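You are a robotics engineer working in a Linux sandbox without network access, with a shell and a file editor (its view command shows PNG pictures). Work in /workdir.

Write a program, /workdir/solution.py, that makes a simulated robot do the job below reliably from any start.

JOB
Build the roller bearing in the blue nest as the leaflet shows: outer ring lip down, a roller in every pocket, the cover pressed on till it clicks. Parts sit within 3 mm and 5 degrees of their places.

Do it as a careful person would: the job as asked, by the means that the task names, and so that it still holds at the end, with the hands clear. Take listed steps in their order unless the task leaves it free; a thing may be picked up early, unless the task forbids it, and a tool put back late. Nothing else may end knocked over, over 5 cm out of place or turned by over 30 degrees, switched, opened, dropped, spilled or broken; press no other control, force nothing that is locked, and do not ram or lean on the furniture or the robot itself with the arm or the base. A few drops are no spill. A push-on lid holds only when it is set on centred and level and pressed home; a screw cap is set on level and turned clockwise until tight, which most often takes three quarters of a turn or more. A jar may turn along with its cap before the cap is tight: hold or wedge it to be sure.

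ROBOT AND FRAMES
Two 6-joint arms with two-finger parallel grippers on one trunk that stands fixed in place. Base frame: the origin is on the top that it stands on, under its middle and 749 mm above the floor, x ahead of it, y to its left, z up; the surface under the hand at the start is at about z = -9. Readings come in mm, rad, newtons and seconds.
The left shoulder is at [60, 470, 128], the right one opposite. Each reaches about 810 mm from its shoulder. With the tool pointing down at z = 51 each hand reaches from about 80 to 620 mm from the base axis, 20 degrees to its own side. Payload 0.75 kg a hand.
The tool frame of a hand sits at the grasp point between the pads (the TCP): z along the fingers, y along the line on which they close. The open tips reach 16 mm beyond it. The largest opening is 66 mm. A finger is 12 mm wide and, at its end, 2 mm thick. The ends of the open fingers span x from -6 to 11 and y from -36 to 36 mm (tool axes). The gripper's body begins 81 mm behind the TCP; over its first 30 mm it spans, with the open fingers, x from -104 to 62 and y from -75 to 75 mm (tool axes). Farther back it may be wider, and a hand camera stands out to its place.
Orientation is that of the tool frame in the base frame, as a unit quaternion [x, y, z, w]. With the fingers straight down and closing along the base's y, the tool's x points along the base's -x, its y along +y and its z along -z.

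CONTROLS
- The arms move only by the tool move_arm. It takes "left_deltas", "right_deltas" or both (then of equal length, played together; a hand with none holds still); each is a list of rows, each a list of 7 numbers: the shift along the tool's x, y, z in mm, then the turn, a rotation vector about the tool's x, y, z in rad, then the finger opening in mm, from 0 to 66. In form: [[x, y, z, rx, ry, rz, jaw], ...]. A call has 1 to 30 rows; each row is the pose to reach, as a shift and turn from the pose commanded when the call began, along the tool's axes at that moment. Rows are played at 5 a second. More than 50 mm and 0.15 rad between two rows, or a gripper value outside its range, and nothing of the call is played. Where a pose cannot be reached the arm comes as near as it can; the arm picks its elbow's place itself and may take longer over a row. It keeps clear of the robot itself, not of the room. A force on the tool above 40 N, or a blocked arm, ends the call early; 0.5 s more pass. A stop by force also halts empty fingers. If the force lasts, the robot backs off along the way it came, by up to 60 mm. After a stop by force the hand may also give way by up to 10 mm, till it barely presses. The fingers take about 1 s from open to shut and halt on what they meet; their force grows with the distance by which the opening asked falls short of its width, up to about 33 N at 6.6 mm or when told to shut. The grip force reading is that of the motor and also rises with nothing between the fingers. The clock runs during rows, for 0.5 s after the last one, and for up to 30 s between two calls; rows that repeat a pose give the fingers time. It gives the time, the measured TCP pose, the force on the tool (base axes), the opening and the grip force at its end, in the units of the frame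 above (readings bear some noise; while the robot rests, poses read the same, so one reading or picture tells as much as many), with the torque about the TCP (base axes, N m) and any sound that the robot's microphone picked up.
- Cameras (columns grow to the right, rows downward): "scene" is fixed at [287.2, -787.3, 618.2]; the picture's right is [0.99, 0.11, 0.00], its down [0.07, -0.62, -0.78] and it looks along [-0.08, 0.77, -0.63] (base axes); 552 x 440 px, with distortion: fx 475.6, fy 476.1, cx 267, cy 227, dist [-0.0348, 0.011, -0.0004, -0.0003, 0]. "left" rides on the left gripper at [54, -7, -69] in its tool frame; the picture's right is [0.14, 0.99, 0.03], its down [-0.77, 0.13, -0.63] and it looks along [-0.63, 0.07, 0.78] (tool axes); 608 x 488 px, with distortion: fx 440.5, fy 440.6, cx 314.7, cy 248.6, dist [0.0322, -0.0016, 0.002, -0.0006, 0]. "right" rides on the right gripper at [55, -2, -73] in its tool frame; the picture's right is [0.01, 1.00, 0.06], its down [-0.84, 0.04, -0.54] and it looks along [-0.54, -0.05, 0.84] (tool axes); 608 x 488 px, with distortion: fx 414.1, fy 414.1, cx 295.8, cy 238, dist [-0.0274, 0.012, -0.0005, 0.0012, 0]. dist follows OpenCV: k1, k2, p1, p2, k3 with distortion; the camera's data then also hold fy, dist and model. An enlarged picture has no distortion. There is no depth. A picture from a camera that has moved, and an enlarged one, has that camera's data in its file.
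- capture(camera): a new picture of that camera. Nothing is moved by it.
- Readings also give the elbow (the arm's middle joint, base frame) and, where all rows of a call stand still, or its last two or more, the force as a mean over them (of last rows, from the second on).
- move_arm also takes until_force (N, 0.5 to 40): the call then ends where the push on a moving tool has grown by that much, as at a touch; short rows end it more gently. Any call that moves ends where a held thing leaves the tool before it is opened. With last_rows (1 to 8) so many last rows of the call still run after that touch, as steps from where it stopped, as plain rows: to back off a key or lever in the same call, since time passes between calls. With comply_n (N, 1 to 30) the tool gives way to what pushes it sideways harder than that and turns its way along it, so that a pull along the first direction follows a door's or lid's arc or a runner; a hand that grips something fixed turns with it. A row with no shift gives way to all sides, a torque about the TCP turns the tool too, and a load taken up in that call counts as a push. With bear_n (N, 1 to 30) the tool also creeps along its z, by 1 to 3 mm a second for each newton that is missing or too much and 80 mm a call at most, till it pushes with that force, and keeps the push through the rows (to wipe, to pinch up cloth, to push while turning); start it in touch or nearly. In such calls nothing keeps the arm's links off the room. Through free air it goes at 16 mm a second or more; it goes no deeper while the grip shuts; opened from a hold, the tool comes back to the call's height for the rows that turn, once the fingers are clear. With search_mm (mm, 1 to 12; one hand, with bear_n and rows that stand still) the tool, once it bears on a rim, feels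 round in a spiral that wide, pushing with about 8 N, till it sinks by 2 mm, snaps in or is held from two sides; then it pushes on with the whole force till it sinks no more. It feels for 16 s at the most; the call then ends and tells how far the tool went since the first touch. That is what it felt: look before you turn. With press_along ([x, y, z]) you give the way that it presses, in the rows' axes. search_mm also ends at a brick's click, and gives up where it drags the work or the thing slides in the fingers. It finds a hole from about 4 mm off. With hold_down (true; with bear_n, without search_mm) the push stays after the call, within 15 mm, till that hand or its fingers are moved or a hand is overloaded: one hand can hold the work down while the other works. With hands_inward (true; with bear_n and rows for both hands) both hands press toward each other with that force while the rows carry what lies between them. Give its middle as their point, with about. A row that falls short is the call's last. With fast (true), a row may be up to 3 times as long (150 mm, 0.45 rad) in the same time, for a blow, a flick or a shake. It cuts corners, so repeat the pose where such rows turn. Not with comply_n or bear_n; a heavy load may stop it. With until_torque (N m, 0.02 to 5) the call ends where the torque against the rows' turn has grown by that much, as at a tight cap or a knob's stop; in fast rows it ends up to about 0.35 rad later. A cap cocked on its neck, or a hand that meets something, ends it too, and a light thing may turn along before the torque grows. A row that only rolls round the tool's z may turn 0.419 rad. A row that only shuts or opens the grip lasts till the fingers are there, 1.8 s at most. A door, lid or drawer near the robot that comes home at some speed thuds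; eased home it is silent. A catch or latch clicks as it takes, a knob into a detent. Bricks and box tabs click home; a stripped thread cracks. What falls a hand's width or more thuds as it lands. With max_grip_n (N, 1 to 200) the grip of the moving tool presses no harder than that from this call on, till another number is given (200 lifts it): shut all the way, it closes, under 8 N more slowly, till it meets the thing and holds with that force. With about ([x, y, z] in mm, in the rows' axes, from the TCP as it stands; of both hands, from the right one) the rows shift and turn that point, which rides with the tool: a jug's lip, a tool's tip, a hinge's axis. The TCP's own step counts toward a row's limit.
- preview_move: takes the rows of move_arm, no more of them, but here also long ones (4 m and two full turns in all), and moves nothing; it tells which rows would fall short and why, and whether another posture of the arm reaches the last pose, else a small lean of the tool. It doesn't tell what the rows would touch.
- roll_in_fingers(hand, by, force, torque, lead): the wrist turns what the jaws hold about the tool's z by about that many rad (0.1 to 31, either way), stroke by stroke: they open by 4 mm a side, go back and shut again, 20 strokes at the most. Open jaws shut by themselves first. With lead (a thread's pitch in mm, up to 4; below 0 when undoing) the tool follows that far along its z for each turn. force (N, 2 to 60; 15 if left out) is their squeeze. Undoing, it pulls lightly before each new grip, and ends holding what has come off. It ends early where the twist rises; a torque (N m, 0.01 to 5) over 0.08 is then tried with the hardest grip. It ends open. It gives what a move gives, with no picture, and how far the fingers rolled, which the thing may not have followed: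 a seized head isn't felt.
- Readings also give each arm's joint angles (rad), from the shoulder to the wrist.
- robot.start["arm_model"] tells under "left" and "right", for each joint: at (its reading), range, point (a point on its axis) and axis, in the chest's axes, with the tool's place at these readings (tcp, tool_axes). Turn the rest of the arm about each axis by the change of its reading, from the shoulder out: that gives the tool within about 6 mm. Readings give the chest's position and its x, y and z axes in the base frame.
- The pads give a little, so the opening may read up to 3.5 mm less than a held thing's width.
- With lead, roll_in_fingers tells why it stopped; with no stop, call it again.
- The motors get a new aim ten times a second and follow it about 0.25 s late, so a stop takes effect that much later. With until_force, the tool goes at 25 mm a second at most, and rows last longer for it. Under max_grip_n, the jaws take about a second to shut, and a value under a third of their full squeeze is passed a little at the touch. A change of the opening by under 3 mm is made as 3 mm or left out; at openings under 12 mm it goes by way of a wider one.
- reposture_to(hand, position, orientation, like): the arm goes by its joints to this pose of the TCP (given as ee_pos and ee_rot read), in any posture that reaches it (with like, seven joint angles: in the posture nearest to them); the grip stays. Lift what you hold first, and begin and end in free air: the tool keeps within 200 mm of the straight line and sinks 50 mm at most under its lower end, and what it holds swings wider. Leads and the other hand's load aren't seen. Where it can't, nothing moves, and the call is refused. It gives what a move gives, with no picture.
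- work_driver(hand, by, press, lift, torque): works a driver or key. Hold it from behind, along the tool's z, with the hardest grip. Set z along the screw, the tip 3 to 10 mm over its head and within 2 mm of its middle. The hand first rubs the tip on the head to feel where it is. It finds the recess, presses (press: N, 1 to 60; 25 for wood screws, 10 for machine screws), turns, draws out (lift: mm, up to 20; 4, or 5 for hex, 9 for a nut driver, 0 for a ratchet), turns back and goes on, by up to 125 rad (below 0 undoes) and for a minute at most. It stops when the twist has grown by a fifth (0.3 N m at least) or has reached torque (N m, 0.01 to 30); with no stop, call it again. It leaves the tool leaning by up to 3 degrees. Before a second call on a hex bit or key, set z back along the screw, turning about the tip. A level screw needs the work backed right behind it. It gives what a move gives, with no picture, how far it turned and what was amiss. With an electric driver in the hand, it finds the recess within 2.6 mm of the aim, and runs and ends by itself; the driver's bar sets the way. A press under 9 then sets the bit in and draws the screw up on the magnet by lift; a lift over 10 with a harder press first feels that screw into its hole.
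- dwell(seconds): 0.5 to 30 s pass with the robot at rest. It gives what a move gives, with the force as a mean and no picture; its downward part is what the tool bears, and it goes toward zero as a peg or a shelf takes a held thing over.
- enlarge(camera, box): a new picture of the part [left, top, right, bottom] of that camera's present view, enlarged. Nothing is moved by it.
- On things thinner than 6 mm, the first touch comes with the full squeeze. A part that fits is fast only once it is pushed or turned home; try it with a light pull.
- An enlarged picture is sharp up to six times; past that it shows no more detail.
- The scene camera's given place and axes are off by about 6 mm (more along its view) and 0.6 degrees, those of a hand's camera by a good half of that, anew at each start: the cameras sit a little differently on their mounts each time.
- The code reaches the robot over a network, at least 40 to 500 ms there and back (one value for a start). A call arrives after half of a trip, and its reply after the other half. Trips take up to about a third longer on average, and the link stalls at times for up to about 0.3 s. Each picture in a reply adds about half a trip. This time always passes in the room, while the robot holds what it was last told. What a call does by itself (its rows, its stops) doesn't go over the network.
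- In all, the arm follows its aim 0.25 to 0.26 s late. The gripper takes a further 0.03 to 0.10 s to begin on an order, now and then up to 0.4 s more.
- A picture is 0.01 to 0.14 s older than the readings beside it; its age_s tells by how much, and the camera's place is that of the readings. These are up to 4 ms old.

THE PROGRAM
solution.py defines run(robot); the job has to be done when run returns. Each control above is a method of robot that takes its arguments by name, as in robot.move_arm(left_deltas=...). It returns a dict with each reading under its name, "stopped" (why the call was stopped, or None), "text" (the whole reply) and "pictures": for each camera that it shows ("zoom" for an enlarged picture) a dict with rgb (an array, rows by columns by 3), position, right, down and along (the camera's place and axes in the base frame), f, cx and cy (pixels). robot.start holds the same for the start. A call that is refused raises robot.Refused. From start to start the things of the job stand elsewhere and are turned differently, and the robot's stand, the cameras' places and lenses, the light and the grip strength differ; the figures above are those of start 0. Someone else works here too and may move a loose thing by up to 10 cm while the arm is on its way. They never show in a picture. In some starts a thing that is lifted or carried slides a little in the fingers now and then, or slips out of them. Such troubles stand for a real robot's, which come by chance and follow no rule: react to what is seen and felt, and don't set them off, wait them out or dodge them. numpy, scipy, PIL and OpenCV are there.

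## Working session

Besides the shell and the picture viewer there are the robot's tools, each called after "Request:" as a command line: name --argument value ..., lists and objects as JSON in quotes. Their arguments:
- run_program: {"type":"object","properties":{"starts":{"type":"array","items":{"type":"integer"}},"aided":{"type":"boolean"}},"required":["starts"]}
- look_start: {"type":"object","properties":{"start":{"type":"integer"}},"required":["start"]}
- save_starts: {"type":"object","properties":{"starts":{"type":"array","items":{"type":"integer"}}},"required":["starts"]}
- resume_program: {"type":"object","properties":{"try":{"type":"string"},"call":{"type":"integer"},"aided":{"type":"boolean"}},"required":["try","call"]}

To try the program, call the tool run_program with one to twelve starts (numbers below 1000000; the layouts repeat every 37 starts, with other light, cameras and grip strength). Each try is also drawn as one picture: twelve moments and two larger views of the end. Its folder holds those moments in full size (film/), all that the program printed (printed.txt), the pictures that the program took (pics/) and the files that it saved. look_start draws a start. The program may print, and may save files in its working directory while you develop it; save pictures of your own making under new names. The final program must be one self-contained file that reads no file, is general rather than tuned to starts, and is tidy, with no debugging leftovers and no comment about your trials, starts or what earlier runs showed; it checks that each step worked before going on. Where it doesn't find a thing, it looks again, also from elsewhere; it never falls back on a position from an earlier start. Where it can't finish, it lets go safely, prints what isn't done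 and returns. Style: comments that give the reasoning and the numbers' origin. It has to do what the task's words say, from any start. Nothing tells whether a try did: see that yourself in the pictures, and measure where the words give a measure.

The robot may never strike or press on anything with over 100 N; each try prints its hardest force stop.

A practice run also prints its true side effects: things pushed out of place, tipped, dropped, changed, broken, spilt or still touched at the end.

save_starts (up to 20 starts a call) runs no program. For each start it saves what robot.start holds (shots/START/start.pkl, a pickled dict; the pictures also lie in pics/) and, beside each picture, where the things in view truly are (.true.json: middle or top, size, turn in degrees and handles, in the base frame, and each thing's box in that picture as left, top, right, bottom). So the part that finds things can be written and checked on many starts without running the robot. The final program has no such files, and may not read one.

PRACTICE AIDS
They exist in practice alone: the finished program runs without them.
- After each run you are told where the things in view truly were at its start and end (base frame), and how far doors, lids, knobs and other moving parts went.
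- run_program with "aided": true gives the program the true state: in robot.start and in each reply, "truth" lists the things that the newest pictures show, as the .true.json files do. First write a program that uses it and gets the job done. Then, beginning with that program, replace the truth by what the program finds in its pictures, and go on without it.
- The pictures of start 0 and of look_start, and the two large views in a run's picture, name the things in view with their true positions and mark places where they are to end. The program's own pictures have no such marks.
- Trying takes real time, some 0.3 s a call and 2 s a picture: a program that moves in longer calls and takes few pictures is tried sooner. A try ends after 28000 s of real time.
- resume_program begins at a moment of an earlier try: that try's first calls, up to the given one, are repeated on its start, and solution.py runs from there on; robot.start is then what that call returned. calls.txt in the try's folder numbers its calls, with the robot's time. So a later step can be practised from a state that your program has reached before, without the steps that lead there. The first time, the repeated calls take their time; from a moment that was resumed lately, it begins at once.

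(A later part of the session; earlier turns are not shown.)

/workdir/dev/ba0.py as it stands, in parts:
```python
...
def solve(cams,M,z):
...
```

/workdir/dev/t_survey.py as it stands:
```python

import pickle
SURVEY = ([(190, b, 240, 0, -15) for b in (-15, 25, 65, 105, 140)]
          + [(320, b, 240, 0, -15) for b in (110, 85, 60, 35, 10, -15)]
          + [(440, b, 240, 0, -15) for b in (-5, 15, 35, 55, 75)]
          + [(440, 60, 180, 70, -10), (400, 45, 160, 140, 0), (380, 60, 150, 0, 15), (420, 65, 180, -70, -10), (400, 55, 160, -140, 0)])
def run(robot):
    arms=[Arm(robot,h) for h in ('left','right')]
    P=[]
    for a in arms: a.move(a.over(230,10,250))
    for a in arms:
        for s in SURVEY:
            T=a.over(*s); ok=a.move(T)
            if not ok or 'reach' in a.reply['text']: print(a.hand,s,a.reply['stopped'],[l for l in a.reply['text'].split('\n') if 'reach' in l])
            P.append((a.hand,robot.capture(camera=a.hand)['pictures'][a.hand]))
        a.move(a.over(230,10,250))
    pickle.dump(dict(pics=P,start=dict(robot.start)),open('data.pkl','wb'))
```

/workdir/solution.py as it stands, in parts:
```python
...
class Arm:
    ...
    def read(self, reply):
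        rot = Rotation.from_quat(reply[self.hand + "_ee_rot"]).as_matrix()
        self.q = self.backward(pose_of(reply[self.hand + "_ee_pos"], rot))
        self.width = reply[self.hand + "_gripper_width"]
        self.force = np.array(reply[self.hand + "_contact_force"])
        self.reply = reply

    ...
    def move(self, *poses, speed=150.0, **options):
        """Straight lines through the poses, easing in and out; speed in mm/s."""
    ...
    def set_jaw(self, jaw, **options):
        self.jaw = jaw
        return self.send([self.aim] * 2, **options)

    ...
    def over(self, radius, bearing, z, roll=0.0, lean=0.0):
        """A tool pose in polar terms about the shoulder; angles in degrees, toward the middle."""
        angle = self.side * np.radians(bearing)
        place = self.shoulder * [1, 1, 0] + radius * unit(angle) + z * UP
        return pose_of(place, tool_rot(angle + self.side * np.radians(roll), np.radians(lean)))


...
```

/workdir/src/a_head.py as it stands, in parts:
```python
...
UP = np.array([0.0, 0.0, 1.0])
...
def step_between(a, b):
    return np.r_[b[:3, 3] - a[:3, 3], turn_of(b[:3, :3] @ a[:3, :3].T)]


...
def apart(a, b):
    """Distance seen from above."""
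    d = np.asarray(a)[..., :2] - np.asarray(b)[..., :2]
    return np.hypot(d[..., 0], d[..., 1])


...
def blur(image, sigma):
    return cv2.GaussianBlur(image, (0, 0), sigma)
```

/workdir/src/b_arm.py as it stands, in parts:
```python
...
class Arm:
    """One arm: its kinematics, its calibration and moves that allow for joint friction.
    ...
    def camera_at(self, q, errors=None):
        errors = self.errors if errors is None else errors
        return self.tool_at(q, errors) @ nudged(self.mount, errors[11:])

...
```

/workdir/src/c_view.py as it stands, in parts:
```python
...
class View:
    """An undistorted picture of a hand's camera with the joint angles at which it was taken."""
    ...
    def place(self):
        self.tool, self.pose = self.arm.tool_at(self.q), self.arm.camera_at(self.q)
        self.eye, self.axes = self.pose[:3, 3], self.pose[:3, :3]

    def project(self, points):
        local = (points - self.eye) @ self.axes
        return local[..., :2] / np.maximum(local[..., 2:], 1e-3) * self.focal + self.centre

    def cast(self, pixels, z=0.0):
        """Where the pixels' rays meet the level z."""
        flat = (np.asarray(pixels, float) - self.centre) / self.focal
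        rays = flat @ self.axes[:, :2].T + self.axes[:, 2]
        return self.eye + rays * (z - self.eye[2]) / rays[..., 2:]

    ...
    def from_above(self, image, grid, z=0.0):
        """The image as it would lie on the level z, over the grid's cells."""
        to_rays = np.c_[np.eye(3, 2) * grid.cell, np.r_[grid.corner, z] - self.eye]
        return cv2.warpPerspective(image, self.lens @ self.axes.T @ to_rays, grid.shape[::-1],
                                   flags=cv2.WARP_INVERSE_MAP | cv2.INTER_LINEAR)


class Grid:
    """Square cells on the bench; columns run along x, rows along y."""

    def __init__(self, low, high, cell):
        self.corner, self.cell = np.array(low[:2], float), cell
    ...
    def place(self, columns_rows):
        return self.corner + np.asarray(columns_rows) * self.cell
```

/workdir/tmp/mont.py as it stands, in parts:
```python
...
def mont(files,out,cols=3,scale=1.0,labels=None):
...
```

Request:
run_program --starts '[1,5,12]'

```text
start 1: the program ran to its end; ended at 441 s after 194 calls; force stops 0; side effects: none; picture: runs/012_start1/film.png
truly, at the start (base frame, mm): 
truly, at the end (base frame, mm): 
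downnudge mean [0.92 0.15 1.43] rms [1.15 0.69 1.94] max [2.16 1.4  3.4 ] P<.6 0.17
downramp mean [ 0.95 -0.    1.16] rms [1.4  0.71 1.64] max [2.23 1.82 3.  ] P<.6 0.0
far mean [-0.33 -0.87 -1.73] rms [1.28 1.31 2.71] max [2.44 3.03 4.2 ] P<.6 0.08
ins10nudge mean [ 0.09  0.03 -0.23] rms [0.39 0.16 1.27] max [0.91 0.36 3.  ] P<.6 0.83
ins10ramp mean [ 0.06  0.01 -0.68] rms [0.75 0.24 1.36] max [1.59 0.47 3.8 ] P<.6 0.58
ins6nudge mean [ 0.23  0.07 -0.18] rms [1.03 0.68 2.02] max [2.82 1.89 5.3 ] P<.6 0.42
ins6ramp mean [ 0.08 -0.05 -0.13] rms [0.9  0.45 1.22] max [1.8 1.1 2.7] P<.6 0.5
nudge mean [ 0.27  0.18 -0.04] rms [0.67 0.52 1.28] max [1.92 1.22 4.3 ] P<.6 0.42
ramp mean [ 0.14  0.16 -0.06] rms [0.81 0.59 2.14] max [2.58 1.43 5.5 ] P<.6 0.28

start 5: the program ran to its end; ended at 450 s after 194 calls; force stops 0; side effects: none; picture: runs/012_start5/film.png
truly, at the start (base frame, mm): 
truly, at the end (base frame, mm): 
downnudge mean [0.59 0.05 0.38] rms [0.93 0.44 1.71] max [1.37 0.68 4.5 ] P<.6 0.17
downramp mean [ 0.73 -0.32  0.71] rms [1.3  0.74 1.81] max [2.76 1.98 3.5 ] P<.6 0.42
far mean [-0.59 -0.4  -1.2 ] rms [1.22 0.89 1.96] max [2.47 2.32 2.9 ] P<.6 0.0
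ins10nudge mean [ 0.27 -0.06 -0.  ] rms [0.47 0.34 0.95] max [0.8  0.71 2.  ] P<.6 0.58
ins10ramp mean [ 0.09 -0.02 -0.08] rms [0.68 0.29 1.06] max [1.48 0.6  1.8 ] P<.6 0.5
ins6nudge mean [ 0.37 -0.14  0.06] rms [0.75 0.46 1.02] max [1.74 0.93 1.7 ] P<.6 0.17
ins6ramp mean [ 0.21  0.02 -0.5 ] rms [0.82 0.52 1.31] max [1.7  1.41 3.4 ] P<.6 0.25
nudge mean [ 0.08  0.05 -0.24] rms [0.68 0.54 1.35] max [1.89 1.58 3.2 ] P<.6 0.44
ramp mean [ 0.04 -0.14 -0.09] rms [0.67 0.6  1.82] max [1.83 1.85 5.3 ] P<.6 0.39

start 12: the program ran to its end; ended at 402 s after 194 calls; force stops 0; side effects: none; picture: runs/012_start12/film.png
truly, at the start (base frame, mm): 
truly, at the end (base frame, mm): 
downnudge mean [0.52 0.03 1.23] rms [0.85 0.49 1.52] max [1.86 1.01 2.7 ] P<.6 0.5
downramp mean [ 0.88 -0.03  1.39] rms [1.2  0.44 2.48] max [2.89 1.22 5.6 ] P<.6 0.42
far mean [-0.67 -0.28 -1.13] rms [1.05 0.75 1.73] max [2.48 1.54 2.6 ] P<.6 0.17
ins10nudge mean [ 0.78 -0.09  0.37] rms [0.84 0.32 0.82] max [1.35 0.83 1.5 ] P<.6 0.17
ins10ramp mean [ 0.08  0.14 -0.16] rms [0.49 0.27 1.39] max [1.08 0.59 3.7 ] P<.6 0.67
ins6nudge mean [-0.1   0.04 -0.68] rms [0.9  0.27 1.64] max [1.7  0.45 3.8 ] P<.6 0.33
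ins6ramp mean [ 0.09  0.   -0.2 ] rms [0.54 0.22 1.52] max [1.44 0.62 4.1 ] P<.6 0.75
nudge mean [ 0.14  0.17 -0.35] rms [0.58 0.45 1.3 ] max [1.54 1.23 3.7 ] P<.6 0.56
ramp mean [0.07 0.11 0.01] rms [0.64 0.37 2.06] max [1.75 1.15 5.5 ] P<.6 0.64
```

```bash
cd /workdir; python3 - <<'E'
s=open('dev/t_survey.py').read()
s=s.replace("    P=[]\n","    P=[]; TR={}\n").replace("P.append((a.hand,robot.capture(camera=a.hand)['pictures'][a.hand]))","r=robot.capture(camera=a.hand); P.append((a.hand,r['pictures'][a.hand]))\n            for t in r.get('truth') or []: TR[(t['name'],tuple(t['centre']))]=t")
s=s.replace("        a.move(a.over(230,10,250))\n    pickle","        a.move(a.over(230,10,250))\n        for j in (30,):\n            a.set_jaw(j); J.append((a.hand,a.width,robot.capture(camera=a.hand)['pictures'][a.hand]))\n    pickle").replace("TR={}","TR={}; J=[]").replace("dict(pics=P,","dict(pics=P,jaws=J,truth=list(TR.values()),")
open('dev/t_survey.py','w').write(s)
E
cat src/[abc]_*.py dev/t_survey.py > solution.py
```

```text
(no output)
```

Request:
run_program --starts '[0,1,5,6,7,12,13,16,17,20,28,33]' --aided true

```text
start 0: the program ran to its end; ended at 149 s after 94 calls; force stops 0; side effects: none; picture: runs/013_start0/film.png
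truly, at the start (base frame, mm): 
truly, at the end (base frame, mm):

start 1: the program ran to its end; ended at 169 s after 94 calls; force stops 1, the hardest at 66 N; side effects: none; picture: runs/013_start1/film.png
truly, at the start (base frame, mm): 
truly, at the end (base frame, mm): 
left (440, -5, 240, 0, -15) stopped in row 6 (left hand): the force on the tool passed its limit at 66 N (the readings are from after the stop); the commanded pose is now the measured one []

start 5: the program ran to its end; ended at 175 s after 94 calls; force stops 0; side effects: none; picture: runs/013_start5/film.png
truly, at the start (base frame, mm): 
truly, at the end (base frame, mm):

start 6: the program ran to its end; ended at 143 s after 94 calls; force stops 0; side effects: none; picture: runs/013_start6/film.png
truly, at the start (base frame, mm): outer ring middle [17.0, 162.0, 7.0], turned -74.0 degrees; brass cage middle [-72.0, 329.0, 5.0], turned -1.0 degrees; bearing roller middle [248.0, -197.0, 13.0], turned 155.0 degrees; bearing roller middle [369.0, 120.0, 3.0], turned 35.0 degrees; bearing roller middle [187.0, 83.0, 15.0], turned -110.0 degrees; bearing roller middle [332.0, -224.0, 3.0], turned -113.0 degrees; bearing roller middle [392.0, -189.0, 3.0], turned -29.0 degrees; bearing roller middle [85.0, 66.0, 3.0], turned -134.0 degrees; bearing roller middle [55.0, -214.0, 3.0], turned 144.0 degrees; bearing roller middle [320.0, -107.0, 3.0], turned 68.0 degrees; bearing roller middle [314.0, 19.0, 3.0], turned -73.0 degrees; bearing roller middle [338.0, -22.0, 3.0], turned -41.0 degrees; inner ring middle [215.0, 205.0, 7.0], turned 28.0 degrees; brass cage cover middle [435.0, 227.0, 5.0], turned 43.0 degrees; roller holder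 middle [223.0, -200.0, -1.0], turned -81.0 degrees; leaflet middle [543.0, -125.0, 118.0], turned -76.0 degrees
truly, at the end (base frame, mm): outer ring middle [17.0, 162.0, 7.0], turned -74.0 degrees; brass cage middle [-72.0, 329.0, 5.0], turned -1.0 degrees; bearing roller middle [248.0, -197.0, 13.0], turned 155.0 degrees; bearing roller middle [369.0, 120.0, 3.0], turned 35.0 degrees; bearing roller middle [187.0, 83.0, 15.0], turned -110.0 degrees; bearing roller middle [332.0, -224.0, 3.0], turned -113.0 degrees; bearing roller middle [392.0, -189.0, 3.0], turned -29.0 degrees; bearing roller middle [85.0, 66.0, 3.0], turned -134.0 degrees; bearing roller middle [55.0, -214.0, 3.0], turned 144.0 degrees; bearing roller middle [320.0, -107.0, 3.0], turned 68.0 degrees; bearing roller middle [314.0, 19.0, 3.0], turned -73.0 degrees; bearing roller middle [338.0, -22.0, 3.0], turned -41.0 degrees; inner ring middle [215.0, 205.0, 7.0], turned 28.0 degrees; brass cage cover middle [435.0, 227.0, 5.0], turned 43.0 degrees; roller holder middle [223.0, -200.0, -1.0], turned -81.0 degrees; wooden rest middle [434.0, 232.0, -3.0], turned -129.0 degrees

start 7: the program ran to its end; ended at 145 s after 94 calls; force stops 0; side effects: none; picture: runs/013_start7/film.png
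truly, at the start (base frame, mm): outer ring middle [29.0, 226.0, 5.0], turned -165.0 degrees; brass cage middle [188.0, 262.0, 3.0], turned -114.0 degrees; bearing roller middle [135.0, -40.0, -2.0], turned -11.0 degrees; bearing roller middle [334.0, 182.0, 2.0], turned -34.0 degrees; bearing roller middle [355.0, -91.0, 2.0], turned 145.0 degrees; bearing roller middle [224.0, -340.0, 2.0], turned 154.0 degrees; bearing roller middle [28.0, -332.0, 2.0], turned -134.0 degrees; bearing roller middle [279.0, -230.0, 2.0], turned -8.0 degrees; bearing roller middle [202.0, 150.0, -2.0], turned -10.0 degrees; bearing roller middle [40.0, -130.0, 2.0], turned -4.0 degrees; bearing roller middle [187.0, 25.0, 13.0], turned -76.0 degrees; bearing roller middle [335.0, 44.0, 2.0], turned -173.0 degrees; inner ring middle [333.0, -18.0, 5.0], turned 165.0 degrees; brass cage cover middle [338.0, 342.0, 4.0], turned -70.0 degrees; roller holder middle [172.0, -227.0, -2.0], turned -92.0 degrees; leaflet middle [554.0, 57.0, 115.0], turned -106.0 degrees
truly, at the end (base frame, mm): outer ring middle [29.0, 226.0, 5.0], turned -165.0 degrees; brass cage middle [188.0, 262.0, 3.0], turned -114.0 degrees; bearing roller middle [135.0, -40.0, -2.0], turned -11.0 degrees; bearing roller middle [334.0, 182.0, 2.0], turned -34.0 degrees; bearing roller middle [355.0, -91.0, 2.0], turned 145.0 degrees; bearing roller middle [224.0, -340.0, 2.0], turned 154.0 degrees; bearing roller middle [28.0, -332.0, 2.0], turned -134.0 degrees; bearing roller middle [279.0, -230.0, 2.0], turned -8.0 degrees; bearing roller middle [202.0, 150.0, -2.0], turned -10.0 degrees; bearing roller middle [40.0, -130.0, 2.0], turned -4.0 degrees; bearing roller middle [187.0, 25.0, 13.0], turned -76.0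 degrees; bearing roller middle [335.0, 44.0, 2.0], turned -173.0 degrees; inner ring middle [333.0, -18.0, 5.0], turned 165.0 degrees; brass cage cover middle [338.0, 342.0, 4.0], turned -70.0 degrees; wooden rest middle [344.0, 342.0, -4.0], turned -54.0 degrees; roller holder middle [172.0, -227.0, -2.0], turned -92.0 degrees

start 12: the program ran to its end; ended at 147 s after 94 calls; force stops 0; side effects: none; picture: runs/013_start12/film.png
truly, at the start (base frame, mm): 
truly, at the end (base frame, mm):

start 13: the program ran to its end; ended at 148 s after 94 calls; force stops 0; side effects: none; picture: runs/013_start13/film.png
truly, at the start (base frame, mm): outer ring middle [323.0, 210.0, 16.0], turned -99.0 degrees; brass cage middle [393.0, 80.0, 13.0], turned 11.0 degrees; bearing roller middle [241.0, 98.0, 23.0], turned -65.0 degrees; bearing roller middle [175.0, -276.0, 12.0], turned -51.0 degrees; bearing roller middle [378.0, -45.0, 12.0], turned 84.0 degrees; bearing roller middle [314.0, 19.0, 23.0], turned 109.0 degrees; bearing roller middle [164.0, -143.0, 12.0], turned -9.0 degrees; bearing roller middle [152.0, 12.0, 12.0], turned -123.0 degrees; bearing roller middle [253.0, 63.0, 23.0], turned -25.0 degrees; bearing roller middle [287.0, 43.0, 23.0], turned -104.0 degrees; bearing roller middle [91.0, 59.0, 12.0], turned -153.0 degrees; bearing roller middle [174.0, -239.0, 12.0], turned 150.0 degrees; inner ring middle [120.0, 298.0, 16.0], turned 90.0 degrees; brass cage cover middle [307.0, 407.0, 14.0], turned -118.0 degrees; roller holder middle [282.0, -179.0, 8.0], turned -93.0 degrees; leaflet middle [569.0, -91.0, 137.0], turned -84.0 degrees
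truly, at the end (base frame, mm): outer ring middle [323.0, 210.0, 16.0], turned -99.0 degrees; brass cage middle [393.0, 80.0, 13.0], turned 11.0 degrees; bearing roller middle [241.0, 98.0, 23.0], turned -65.0 degrees; bearing roller middle [175.0, -276.0, 12.0], turned -51.0 degrees; bearing roller middle [378.0, -45.0, 12.0], turned 84.0 degrees; bearing roller middle [314.0, 19.0, 23.0], turned 109.0 degrees; bearing roller middle [164.0, -143.0, 12.0], turned -9.0 degrees; bearing roller middle [152.0, 12.0, 12.0], turned -123.0 degrees; bearing roller middle [253.0, 63.0, 23.0], turned -25.0 degrees; bearing roller middle [287.0, 43.0, 23.0], turned -104.0 degrees; bearing roller middle [91.0, 59.0, 12.0], turned -153.0 degrees; bearing roller middle [174.0, -239.0, 12.0], turned 150.0 degrees; inner ring middle [120.0, 298.0, 16.0], turned 90.0 degrees; brass cage cover middle [307.0, 407.0, 14.0], turned -118.0 degrees; wooden rest middle [311.0, 409.0, 6.0], turned -124.0 degrees; roller holder middle [282.0, -179.0, 8.0], turned -93.0 degrees

start 16: the program ran to its end; ended at 154 s after 94 calls; force stops 0; side effects: none; picture: runs/013_start16/film.png
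truly, at the start (base frame, mm): 
truly, at the end (base frame, mm):

start 17: the program ran to its end; ended at 138 s after 94 calls; force stops 0; side effects: none; picture: runs/013_start17/film.png
truly, at the start (base frame, mm): outer ring middle [182.0, 225.0, 10.0], turned -114.0 degrees; brass cage middle [446.0, -86.0, 8.0], turned -2.0 degrees; bearing roller middle [124.0, -239.0, 6.0], turned -163.0 degrees; bearing roller middle [317.0, -87.0, 6.0], turned 71.0 degrees; bearing roller middle [428.0, -176.0, 6.0], turned -53.0 degrees; bearing roller middle [191.0, -156.0, 6.0], turned -137.0 degrees; bearing roller middle [170.0, -277.0, 6.0], turned 19.0 degrees; bearing roller middle [292.0, -28.0, 18.0], turned -58.0 degrees; bearing roller middle [278.0, 20.0, 18.0], turned -32.0 degrees; bearing roller middle [291.0, 145.0, 6.0], turned 42.0 degrees; bearing roller middle [387.0, -20.0, 2.0], turned 84.0 degrees; bearing roller middle [401.0, -237.0, 6.0], turned 112.0 degrees; inner ring middle [140.0, 33.0, 10.0], turned -51.0 degrees; brass cage cover middle [389.0, 328.0, 9.0], turned 129.0 degrees; roller holder middle [303.0, -240.0, 2.0], turned 95.0 degrees; wooden rest middle [384.0, 330.0, 1.0], turned -87.0 degrees
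truly, at the end (base frame, mm): outer ring middle [182.0, 225.0, 10.0], turned -114.0 degrees; brass cage middle [446.0, -86.0, 8.0], turned -2.0 degrees; bearing roller middle [124.0, -239.0, 6.0], turned -163.0 degrees; bearing roller middle [317.0, -87.0, 6.0], turned 71.0 degrees; bearing roller middle [428.0, -176.0, 6.0], turned -53.0 degrees; bearing roller middle [191.0, -156.0, 6.0], turned -137.0 degrees; bearing roller middle [170.0, -277.0, 6.0], turned 19.0 degrees; bearing roller middle [292.0, -28.0, 18.0], turned -58.0 degrees; bearing roller middle [278.0, 20.0, 18.0], turned -32.0 degrees; bearing roller middle [291.0, 145.0, 6.0], turned 42.0 degrees; bearing roller middle [387.0, -20.0, 2.0], turned 84.0 degrees; bearing roller middle [401.0, -237.0, 6.0], turned 112.0 degrees; inner ring middle [140.0, 33.0, 10.0], turned -51.0 degrees; brass cage cover middle [389.0, 328.0, 9.0], turned 129.0 degrees; wooden rest middle [384.0, 330.0, 1.0], turned -87.0 degrees; roller holder middle [303.0, -240.0, 2.0], turned 95.0 degrees

start 20: the program ran to its end; ended at 157 s after 94 calls; force stops 0; side effects: none; picture: runs/013_start20/film.png
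truly, at the start (base frame, mm): outer ring middle [140.0, 78.0, 7.0], turned -59.0 degrees; brass cage middle [132.0, 224.0, 5.0], turned -61.0 degrees; bearing roller middle [199.0, -275.0, 3.0], turned 137.0 degrees; bearing roller middle [378.0, -178.0, -1.0], turned 58.0 degrees; bearing roller middle [442.0, -157.0, 3.0], turned 116.0 degrees; bearing roller middle [185.0, -236.0, 3.0], turned 90.0 degrees; bearing roller middle [211.0, -179.0, -1.0], turned -92.0 degrees; bearing roller middle [379.0, 4.0, 3.0], turned 90.0 degrees; bearing roller middle [318.0, -163.0, 15.0], turned 178.0 degrees; bearing roller middle [395.0, -151.0, 3.0], turned -114.0 degrees; bearing roller middle [451.0, -304.0, 3.0], turned -79.0 degrees; bearing roller middle [388.0, -203.0, 3.0], turned 32.0 degrees; inner ring middle [412.0, -60.0, 7.0], turned 146.0 degrees; brass cage cover middle [371.0, 240.0, 5.0], turned 50.0 degrees; roller holder middle [312.0, -339.0, -1.0], turned -87.0 degrees; wooden rest middle [368.0, 240.0, -3.0], turned -130.0 degrees
truly, at the end (base frame, mm): outer ring middle [140.0, 78.0, 7.0], turned -59.0 degrees; brass cage middle [132.0, 224.0, 5.0], turned -61.0 degrees; bearing roller middle [199.0, -275.0, 3.0], turned 137.0 degrees; bearing roller middle [378.0, -178.0, -1.0], turned 58.0 degrees; bearing roller middle [442.0, -157.0, 3.0], turned 116.0 degrees; bearing roller middle [185.0, -236.0, 3.0], turned 90.0 degrees; bearing roller middle [211.0, -179.0, -1.0], turned -92.0 degrees; bearing roller middle [379.0, 4.0, 3.0], turned 90.0 degrees; bearing roller middle [318.0, -163.0, 15.0], turned 178.0 degrees; bearing roller middle [395.0, -151.0, 3.0], turned -114.0 degrees; bearing roller middle [451.0, -304.0, 3.0], turned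 -79.0 degrees; bearing roller middle [388.0, -203.0, 3.0], turned 32.0 degrees; inner ring middle [412.0, -60.0, 7.0], turned 146.0 degrees; brass cage cover middle [371.0, 240.0, 5.0], turned 50.0 degrees; roller holder middle [312.0, -339.0, -1.0], turned -87.0 degrees; wooden rest middle [368.0, 240.0, -3.0], turned -130.0 degrees

start 28: the program ran to its end; ended at 138 s after 94 calls; force stops 0; side effects: none; picture: runs/013_start28/film.png
truly, at the start (base frame, mm): outer ring middle [222.0, 187.0, 15.0], turned 172.0 degrees; brass cage middle [201.0, 299.0, 13.0], turned 142.0 degrees; bearing roller middle [422.0, -461.0, 11.0], turned -29.0 degrees; bearing roller middle [430.0, -51.0, 11.0], turned -75.0 degrees; bearing roller middle [443.0, -300.0, 11.0], turned 111.0 degrees; bearing roller middle [66.0, -270.0, 11.0], turned 22.0 degrees; bearing roller middle [334.0, -512.0, 11.0], turned -7.0 degrees; bearing roller middle [287.0, 62.0, 11.0], turned -171.0 degrees; bearing roller middle [283.0, 19.0, 7.0], turned 90.0 degrees; bearing roller middle [172.0, -79.0, 7.0], turned -89.0 degrees; bearing roller middle [383.0, -71.0, 11.0], turned 60.0 degrees; inner ring middle [415.0, -116.0, 15.0], turned -15.0 degrees; brass cage cover middle [464.0, 183.0, 14.0], turned 117.0 degrees; roller holder middle [296.0, -315.0, 7.0], turned -91.0 degrees; leaflet middle [582.0, -99.0, 139.0], turned -89.0 degrees; wooden rest middle [463.0, 187.0, 5.0], turned -57.0 degrees
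truly, at the end (base frame, mm): outer ring middle [222.0, 187.0, 15.0], turned 172.0 degrees; brass cage middle [201.0, 299.0, 13.0], turned 142.0 degrees; bearing roller middle [422.0, -461.0, 11.0], turned -29.0 degrees; bearing roller middle [430.0, -51.0, 11.0], turned -75.0 degrees; bearing roller middle [334.0, -512.0, 11.0], turned -7.0 degrees; bearing roller middle [287.0, 62.0, 11.0], turned -171.0 degrees; bearing roller middle [283.0, 19.0, 7.0], turned 90.0 degrees; bearing roller middle [172.0, -79.0, 7.0], turned -89.0 degrees; bearing roller middle [383.0, -71.0, 11.0], turned 60.0 degrees; inner ring middle [415.0, -116.0, 15.0], turned -15.0 degrees; brass cage cover middle [464.0, 183.0, 14.0], turned 117.0 degrees; roller holder middle [296.0, -315.0, 7.0], turned -91.0 degrees; wooden rest middle [463.0, 187.0, 5.0], turned -57.0 degrees

start 33: the program ran to its end; ended at 143 s after 94 calls; force stops 0; side effects: none; picture: runs/013_start33/film.png
truly, at the start (base frame, mm): outer ring middle [243.0, 82.0, 7.0], turned 31.0 degrees; brass cage middle [167.0, 270.0, 5.0], turned 87.0 degrees; bearing roller middle [407.0, -345.0, -1.0], turned -85.0 degrees; bearing roller middle [313.0, -497.0, 3.0], turned -133.0 degrees; bearing roller middle [291.0, -94.0, 15.0], turned 88.0 degrees; bearing roller middle [473.0, -481.0, 3.0], turned 84.0 degrees; bearing roller middle [115.0, -270.0, 3.0], turned 166.0 degrees; bearing roller middle [471.0, -166.0, 3.0], turned 107.0 degrees; bearing roller middle [179.0, -288.0, 3.0], turned -77.0 degrees; bearing roller middle [389.0, -148.0, 3.0], turned 150.0 degrees; bearing roller middle [344.0, -152.0, 15.0], turned -101.0 degrees; bearing roller middle [191.0, -95.0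, 3.0], turned 61.0 degrees; inner ring middle [414.0, 27.0, 7.0], turned -113.0 degrees; brass cage cover middle [417.0, 188.0, 5.0], turned -49.0 degrees; roller holder middle [325.0, -338.0, 0.0], turned -87.0 degrees; wooden rest middle [414.0, 192.0, -3.0], turned -48.0 degrees
truly, at the end (base frame, mm): outer ring middle [243.0, 82.0, 7.0], turned 31.0 degrees; brass cage middle [167.0, 270.0, 5.0], turned 87.0 degrees; bearing roller middle [407.0, -345.0, -1.0], turned -85.0 degrees; bearing roller middle [313.0, -497.0, 3.0], turned -133.0 degrees; bearing roller middle [291.0, -94.0, 15.0], turned 88.0 degrees; bearing roller middle [473.0, -481.0, 3.0], turned 84.0 degrees; bearing roller middle [115.0, -270.0, 3.0], turned 166.0 degrees; bearing roller middle [471.0, -166.0, 3.0], turned 107.0 degrees; bearing roller middle [179.0, -288.0, 3.0], turned -77.0 degrees; bearing roller middle [389.0, -148.0, 3.0], turned 150.0 degrees; bearing roller middle [344.0, -152.0, 15.0], turned -101.0 degrees; bearing roller middle [191.0, -95.0, 3.0], turned 61.0 degrees; inner ring middle [414.0, 27.0, 7.0], turned -113.0 degrees; brass cage cover middle [417.0, 188.0, 5.0], turned -49.0 degrees; roller holder middle [325.0, -338.0, 0.0], turned -87.0 degrees; wooden rest middle [414.0, 192.0, -3.0], turned -48.0 degrees
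```

```bash
cd /workdir; sed -n 23,28p runs/013_start1/calls.txt | cut -c1-200; ls runs/013_start1/film; python3 - <<'E'
import pickle,sys,glob; sys.path[:0]=['tmp']
from mont import *
D=pickle.load(open('runs/013_start1/data.pkl','rb'))
for i in (9,10,11,12): print(D['pics'][i][1]['position'],D['pics'][i][1]['along'])
F=sorted(glob.glob('runs/013_start1/film/*'))
mont([D['pics'][i][1]['rgb'][...,::-1] for i in (10,11,12)]+[cv2.resize(cv2.imread(f),(608,488)) for f in F[2:5]],'tmp/m1.png',3,0.8)
E
```

```text
23 37.3 s move_arm
24 37.7 s capture
25 39.8 s move_arm
26 40.1 s capture
27 42.5 s move_arm
28 42.9 s capture
00_0s.png
01_13s.png
02_26s.png
03_37s.png
04_48s.png
05_67s.png
06_84s.png
07_99s.png
08_111s.png
09_128s.png
10_149s.png
11_169s.png
[350.7 415.3 314.7] [ 0.3188 -0.0478 -0.9466]
[345.5 545.1 316.5] [ 0.305   0.0905 -0.948 ]
[457.4 510.3 321.2] [ 0.2937  0.0381 -0.9552]
[463.  358.5 312.6] [ 0.3159 -0.06   -0.9469]
```

View /workdir/tmp/m1.png

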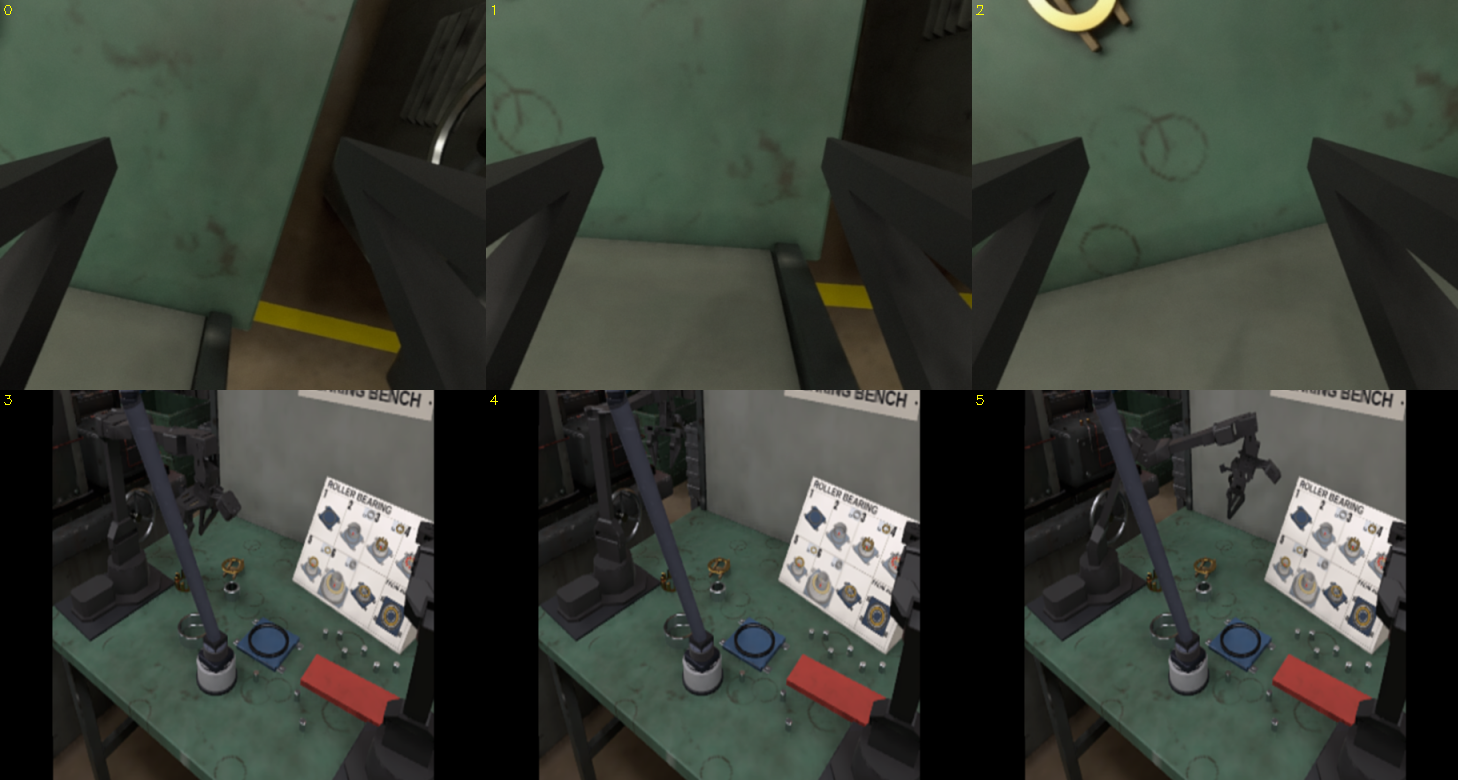

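```bash
cd /workdir; cat > src/d_calib.py <<'E'

# ---------------------------------------------------------------- calibration

def tints(rgb, sigma=1.0):
    """Logarithms of green over red, green over blue, and green: the first two ignore shade."""
    log = np.log(blur(rgb.astype(np.float32), sigma) + 6)
    return np.dstack([log[..., 1] - log[..., 0], log[..., 1] - log[..., 2], log[..., 1]])


def bench_tint(views):
    """The bench's colour in one camera: it fills most of the pictures' upper halves."""
    samples = np.concatenate([tints(v.rgb[:150:4, ::4]).reshape(-1, 3) for v in views])
    return np.median(samples[samples[:, 0] > 0], axis=0)


def bench_mask(view):
    """Pixels that show bare bench, its brown stains included, well away from any edge."""
    tint = tints(view.rgb, 1.5) - view.arm.bench_tint
    steep = np.hypot(*np.gradient(tint[..., 2]))
    bare = ((tint[..., 0] > -.42) & (tint[..., 0] < .25) & (blur(tint[..., 0], 8) > -.22)
            & (abs(tint[..., 1]) < .16) & (abs(tint[..., 2]) < .55) & (steep < .05))
    return cv2.erode(bare.astype(np.float32), np.ones((7, 7)), borderValue=0)


def bench_pattern(view, grid):
    """The bench's stains and mottling as this view shows them from above, and where it does."""
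    shade = view.from_above(tints(view.rgb, .8)[..., 2], grid)
    seen = (view.from_above(view.bare, grid) > .99) & view.faces(grid, 1.3)
    seen = seen.astype(np.float32)
    fine, coarse = (blur(shade * seen, s) / (blur(seen, s) + 1e-6) for s in (1, 5))
    return np.tanh((fine - coarse) / .04) * seen, seen


def match_bench(views, reach):
    """Pixels of two views that show the same spot of the bench, sought within reach cells."""
    grid, half = Grid((-250, -800), (800, 800), 1.5), 16
    patterns, seen = zip(*(bench_pattern(v, grid) for v in views))
    covered = [cv2.blur(s, (2 * half, 2 * half))[::half, ::half] > .7 for s in seen]
    matches = []
    for i, j in zip(*np.triu_indices(len(views), 1)):
        pairs = []
        for row, col in np.argwhere((covered[i] & covered[j])[3:-3, 3:-3]) * half + 3 * half:
            wide = half + reach
            score = cv2.matchTemplate(patterns[j][row - wide:row + wide, col - wide:col + wide],
                                      patterns[i][row - half:row + half, col - half:col + half],
                                      cv2.TM_CCORR_NORMED)
            _, best, _, (u, v) = cv2.minMaxLoc(score)
            if best > .6 and 0 < min(u, v) and max(u, v) < 2 * reach:
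                pairs.append([col, row, col + u - reach + vertex(*score[v, u - 1:u + 2]),
                              row + v - reach + vertex(*score[v - 1:v + 2, u])])
        if len(pairs) >= 5:
            here, there = np.hsplit(np.array(pairs, float), 2)
            agree = cv2.estimateAffine2D(here.copy(), there.copy(), ransacReprojThreshold=2.5)[1][:, 0] > 0
            if agree.sum() >= 5:
                here, there = (np.pad(grid.place(p[agree]), ((0, 0), (0, 1))) for p in (here, there))
                matches.append((i, j, views[i].project(here), views[j].project(there)))
    return matches


def vertex(before, at, after):
    """Where the parabola through three neighbouring values peaks."""
    return (before - after) / (2 * np.minimum(before + after - 2 * at, -1e-9))


def calibrate(arms, views, reaches):
    """Finds the arms' errors as those under which all views agree on the bench's pattern."""
    size = len(Arm.SPREAD)
    spread = np.diag(np.tile(Arm.SPREAD, 2) ** 2)
    # Both feet stand on one stand, whose height against the bench is known to about 1 cm.
    spread[np.ix_([8, size + 8], [8, size + 8])] += 10 ** 2
    prior = np.linalg.inv(spread)
    for reach in reaches:
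        matches = match_bench(views, reach)
        for tolerance in (20, 10, 5, 2, 1, 1)[0 if reach > 10 else 3:]:
            effects = np.zeros((len(views), 6, 2 * size))
            for view, effect in zip(views, effects):
                for k, change in enumerate(np.eye(size) * 1e-5):
                    moved = view.arm.camera_at(view.q, view.arm.errors + change)
                    effect[:, arms.index(view.arm) * size + k] = step_between(view.pose, moved) / 1e-5
            normal, pull = prior.copy(), prior @ np.concatenate([a.errors for a in arms])
            for i, j, here, there in matches:
                spots = views[i].cast(here)
                miss, slope = views[j].project(spots) - there, views[j].slope(spots)
                ray_i, ray_j = (spots - views[i].eye)[:, None], (spots - views[j].eye)[:, None]
                along = slope - np.sum(slope * ray_i / ray_i[..., 2:], -1, keepdims=True) * UP
                rows = (np.dstack([along, np.cross(ray_i, along)]) @ effects[i]
                        - np.dstack([slope, np.cross(ray_j, slope)]) @ effects[j]).reshape(-1, 2 * size)
                # The patches overlap and recur in many pairs, so each counts as good to 2 px only.
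                weight = np.repeat(1 / (1 + np.sum(miss ** 2, 1) / tolerance ** 2), 2) / 2 ** 2
                normal += rows.T @ (rows * weight[:, None])
                pull += rows.T @ (weight * miss.ravel())
            for arm, step in zip(arms, np.split(np.linalg.solve(normal, pull), 2)):
                arm.errors = arm.errors - step
            for view in views:
                view.place()
    misses = [np.linalg.norm(views[j].project(views[i].cast(a)) - b, axis=1) for i, j, a, b in matches]
    return np.concatenate(misses or [[np.inf]]), normal

E
python3 - <<'E'
s=open('/workdir/src/c_view.py').read()
s=s.replace('''flags=cv2.WARP_INVERSE_MAP | cv2.INTER_LINEAR)
''','''flags=cv2.WARP_INVERSE_MAP | cv2.INTER_LINEAR)

    def faces(self, grid, slant):
        """Cells in front of the camera and no farther off than slant times its height."""
        return ((apart(grid.points, self.eye) < slant * self.eye[2])
                & ((grid.points - self.eye[:2]) @ self.axes[:2, 2] > self.eye[2] * self.axes[2, 2]))
''')
open('/workdir/src/c_view.py','w').write(s)
E
cat > dev/lib.py <<'E'
import glob,pickle,sys,time,types,numpy as np,cv2
sys.path[:0]=['/workdir/tmp']
from mont import mont,plot
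np.set_printoptions(suppress=True,linewidth=200,precision=2)
S=types.ModuleType('S'); sys.modules['S']=S
for f in sorted(glob.glob('/workdir/src/[a-z]_*.py')): exec(compile(open(f).read(),f,'exec'),S.__dict__)
globals().update({k:v for k,v in S.__dict__.items() if not k.startswith('__')})
class Fake: pass
def load(run,cal=True):
    D=pickle.load(open(f'/workdir/runs/{run}/data.pkl','rb')); r=Fake(); r.start=D['start']
    arms=[Arm(r,h) for h in('left','right')]; A=dict(zip(('left','right'),arms))
    if cal:
        for a,e in zip(arms,np.load(f'/workdir/tmp/cal_{run}.npy')): a.errors=e
    V=[View(A[h],p) for h,p in D['pics']]
    for a in arms: a.bench_tint=bench_tint([v for v in V if v.arm is a])
    return D,arms,V
RUNS=sorted([f.split('/')[-2] for f in glob.glob('/workdir/runs/01[34]_start*/data.pkl')],key=lambda r:int(r.split('start')[1]))
E
cat > tmp/cal.py <<'E'
import sys; sys.path[:0]=['/workdir/dev']
from lib import *
ims=[]
for run in RUNS:
    t=time.time(); D,arms,V=load(run,False)
    for v in V: v.bare=bench_mask(v)
    m,N=calibrate(arms,V,(24,12,4))
    np.save(f'/workdir/tmp/cal_{run}.npy',[a.errors for a in arms])
    print(run,len(m),np.median(m).round(2),'%.0fs'%(time.time()-t),[ (a.errors*np.where(Arm.SPREAD<1,1000,1)).round().astype(int).tolist() for a in arms])
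    g=Grid((-200,-750),(850,750),2.4); St=[]
    for v in V:
        o=v.from_above(v.rgb,g).astype(np.float32); ok=(v.from_above((v.rgb.max(2)>45).astype(np.float32),g)>.99)&v.faces(g,1.3); o[~ok]=np.nan; St.append(o)
    ims.append(np.nan_to_num(np.nanmedian(St,0)).astype(np.uint8).transpose(1,0,2)[::-1,::-1,::-1])
print(np.sqrt(np.diag(np.linalg.inv(N)))[:17]*np.where(Arm.SPREAD<1,1000,1))
mont(ims,'/workdir/tmp/m1.png',3,labels=RUNS)
E
python3 -W ignore tmp/cal.py | sed 's/, /,/g'
```

```text
013_start0 6580 0.86 10s [[-3,2,-5,27,-22,-16,0,0,8,-1,0,-1,1,2,6,-3,0],[0,9,8,-15,-17,-22,0,0,11,-2,-11,2,0,-7,-6,1,0]]
013_start1 6810 0.73 10s [[-15,-2,2,42,-3,30,0,2,7,-4,4,2,6,1,0,-8,-1],[-4,6,-8,19,3,-20,0,-2,4,1,-5,-5,-1,-3,-1,-6,0]]
013_start5 5035 1.0 8s [[-4,5,-2,54,-19,27,0,0,4,-4,-4,4,1,-4,-7,2,0],[1,-4,-10,-47,54,-66,0,0,1,-4,5,4,1,-5,3,-2,-1]]
013_start6 8191 0.86 11s [[-30,3,2,71,44,9,0,2,8,-4,-6,3,-2,0,0,0,0],[-6,8,1,31,18,-15,0,-2,10,2,-7,2,0,2,3,9,0]]
013_start7 9854 0.78 12s [[20,0,-12,-24,-37,7,0,-2,8,2,5,-1,2,8,7,0,0],[3,-1,-4,-54,22,-82,0,2,7,-3,2,0,1,-6,-6,1,-1]]
013_start12 4801 0.99 9s [[11,-7,-6,-43,41,41,0,-1,-1,4,8,1,-1,-6,-8,3,0],[0,1,7,7,20,3,0,1,0,-1,-6,1,-1,-3,5,4,0]]
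013_start13 5027 0.83 9s [[-11,1,-3,29,16,-3,0,1,1,-1,0,3,3,0,3,2,0],[-7,2,7,27,-8,-43,0,-1,2,2,-3,2,-4,-3,-1,-5,0]]
013_start16 7149 0.84 12s [[-9,2,0,28,10,71,0,1,1,-5,-1,-4,-3,0,-4,-2,0],[-3,-11,1,10,7,23,0,-1,2,0,10,6,2,-3,1,-3,0]]
013_start17 6354 0.79 11s [[7,1,1,-32,6,6,0,-1,5,1,-3,2,-1,-3,-2,-9,0],[13,5,-2,-25,-8,-88,0,1,6,-2,-3,2,0,-5,-3,2,-1]]
013_start20 7421 0.81 12s [[21,2,-3,-56,9,66,-1,-1,8,3,-1,1,0,-1,3,0,-1],[-8,-2,3,17,18,-1,1,1,8,2,1,-2,1,-1,2,1,0]]
013_start28 8147 0.76 12s [[1,4,1,-27,-2,34,0,-1,0,1,-5,2,-2,3,1,1,0],[6,-3,-8,-4,-23,-9,0,1,1,-1,5,-1,-2,3,3,0,0]]
013_start33 5905 0.84 12s [[-8,3,-2,23,13,-36,0,0,7,-2,-2,1,0,-1,-4,2,0],[2,-5,1,-4,7,-8,0,0,8,-1,4,2,1,1,-1,4,0]]
[2.91 1.32 0.96 0.32 1.27 4.97 1.96 1.42 0.73 0.93 0.84 0.17 0.32 0.47 0.61 0.82 4.96]
```

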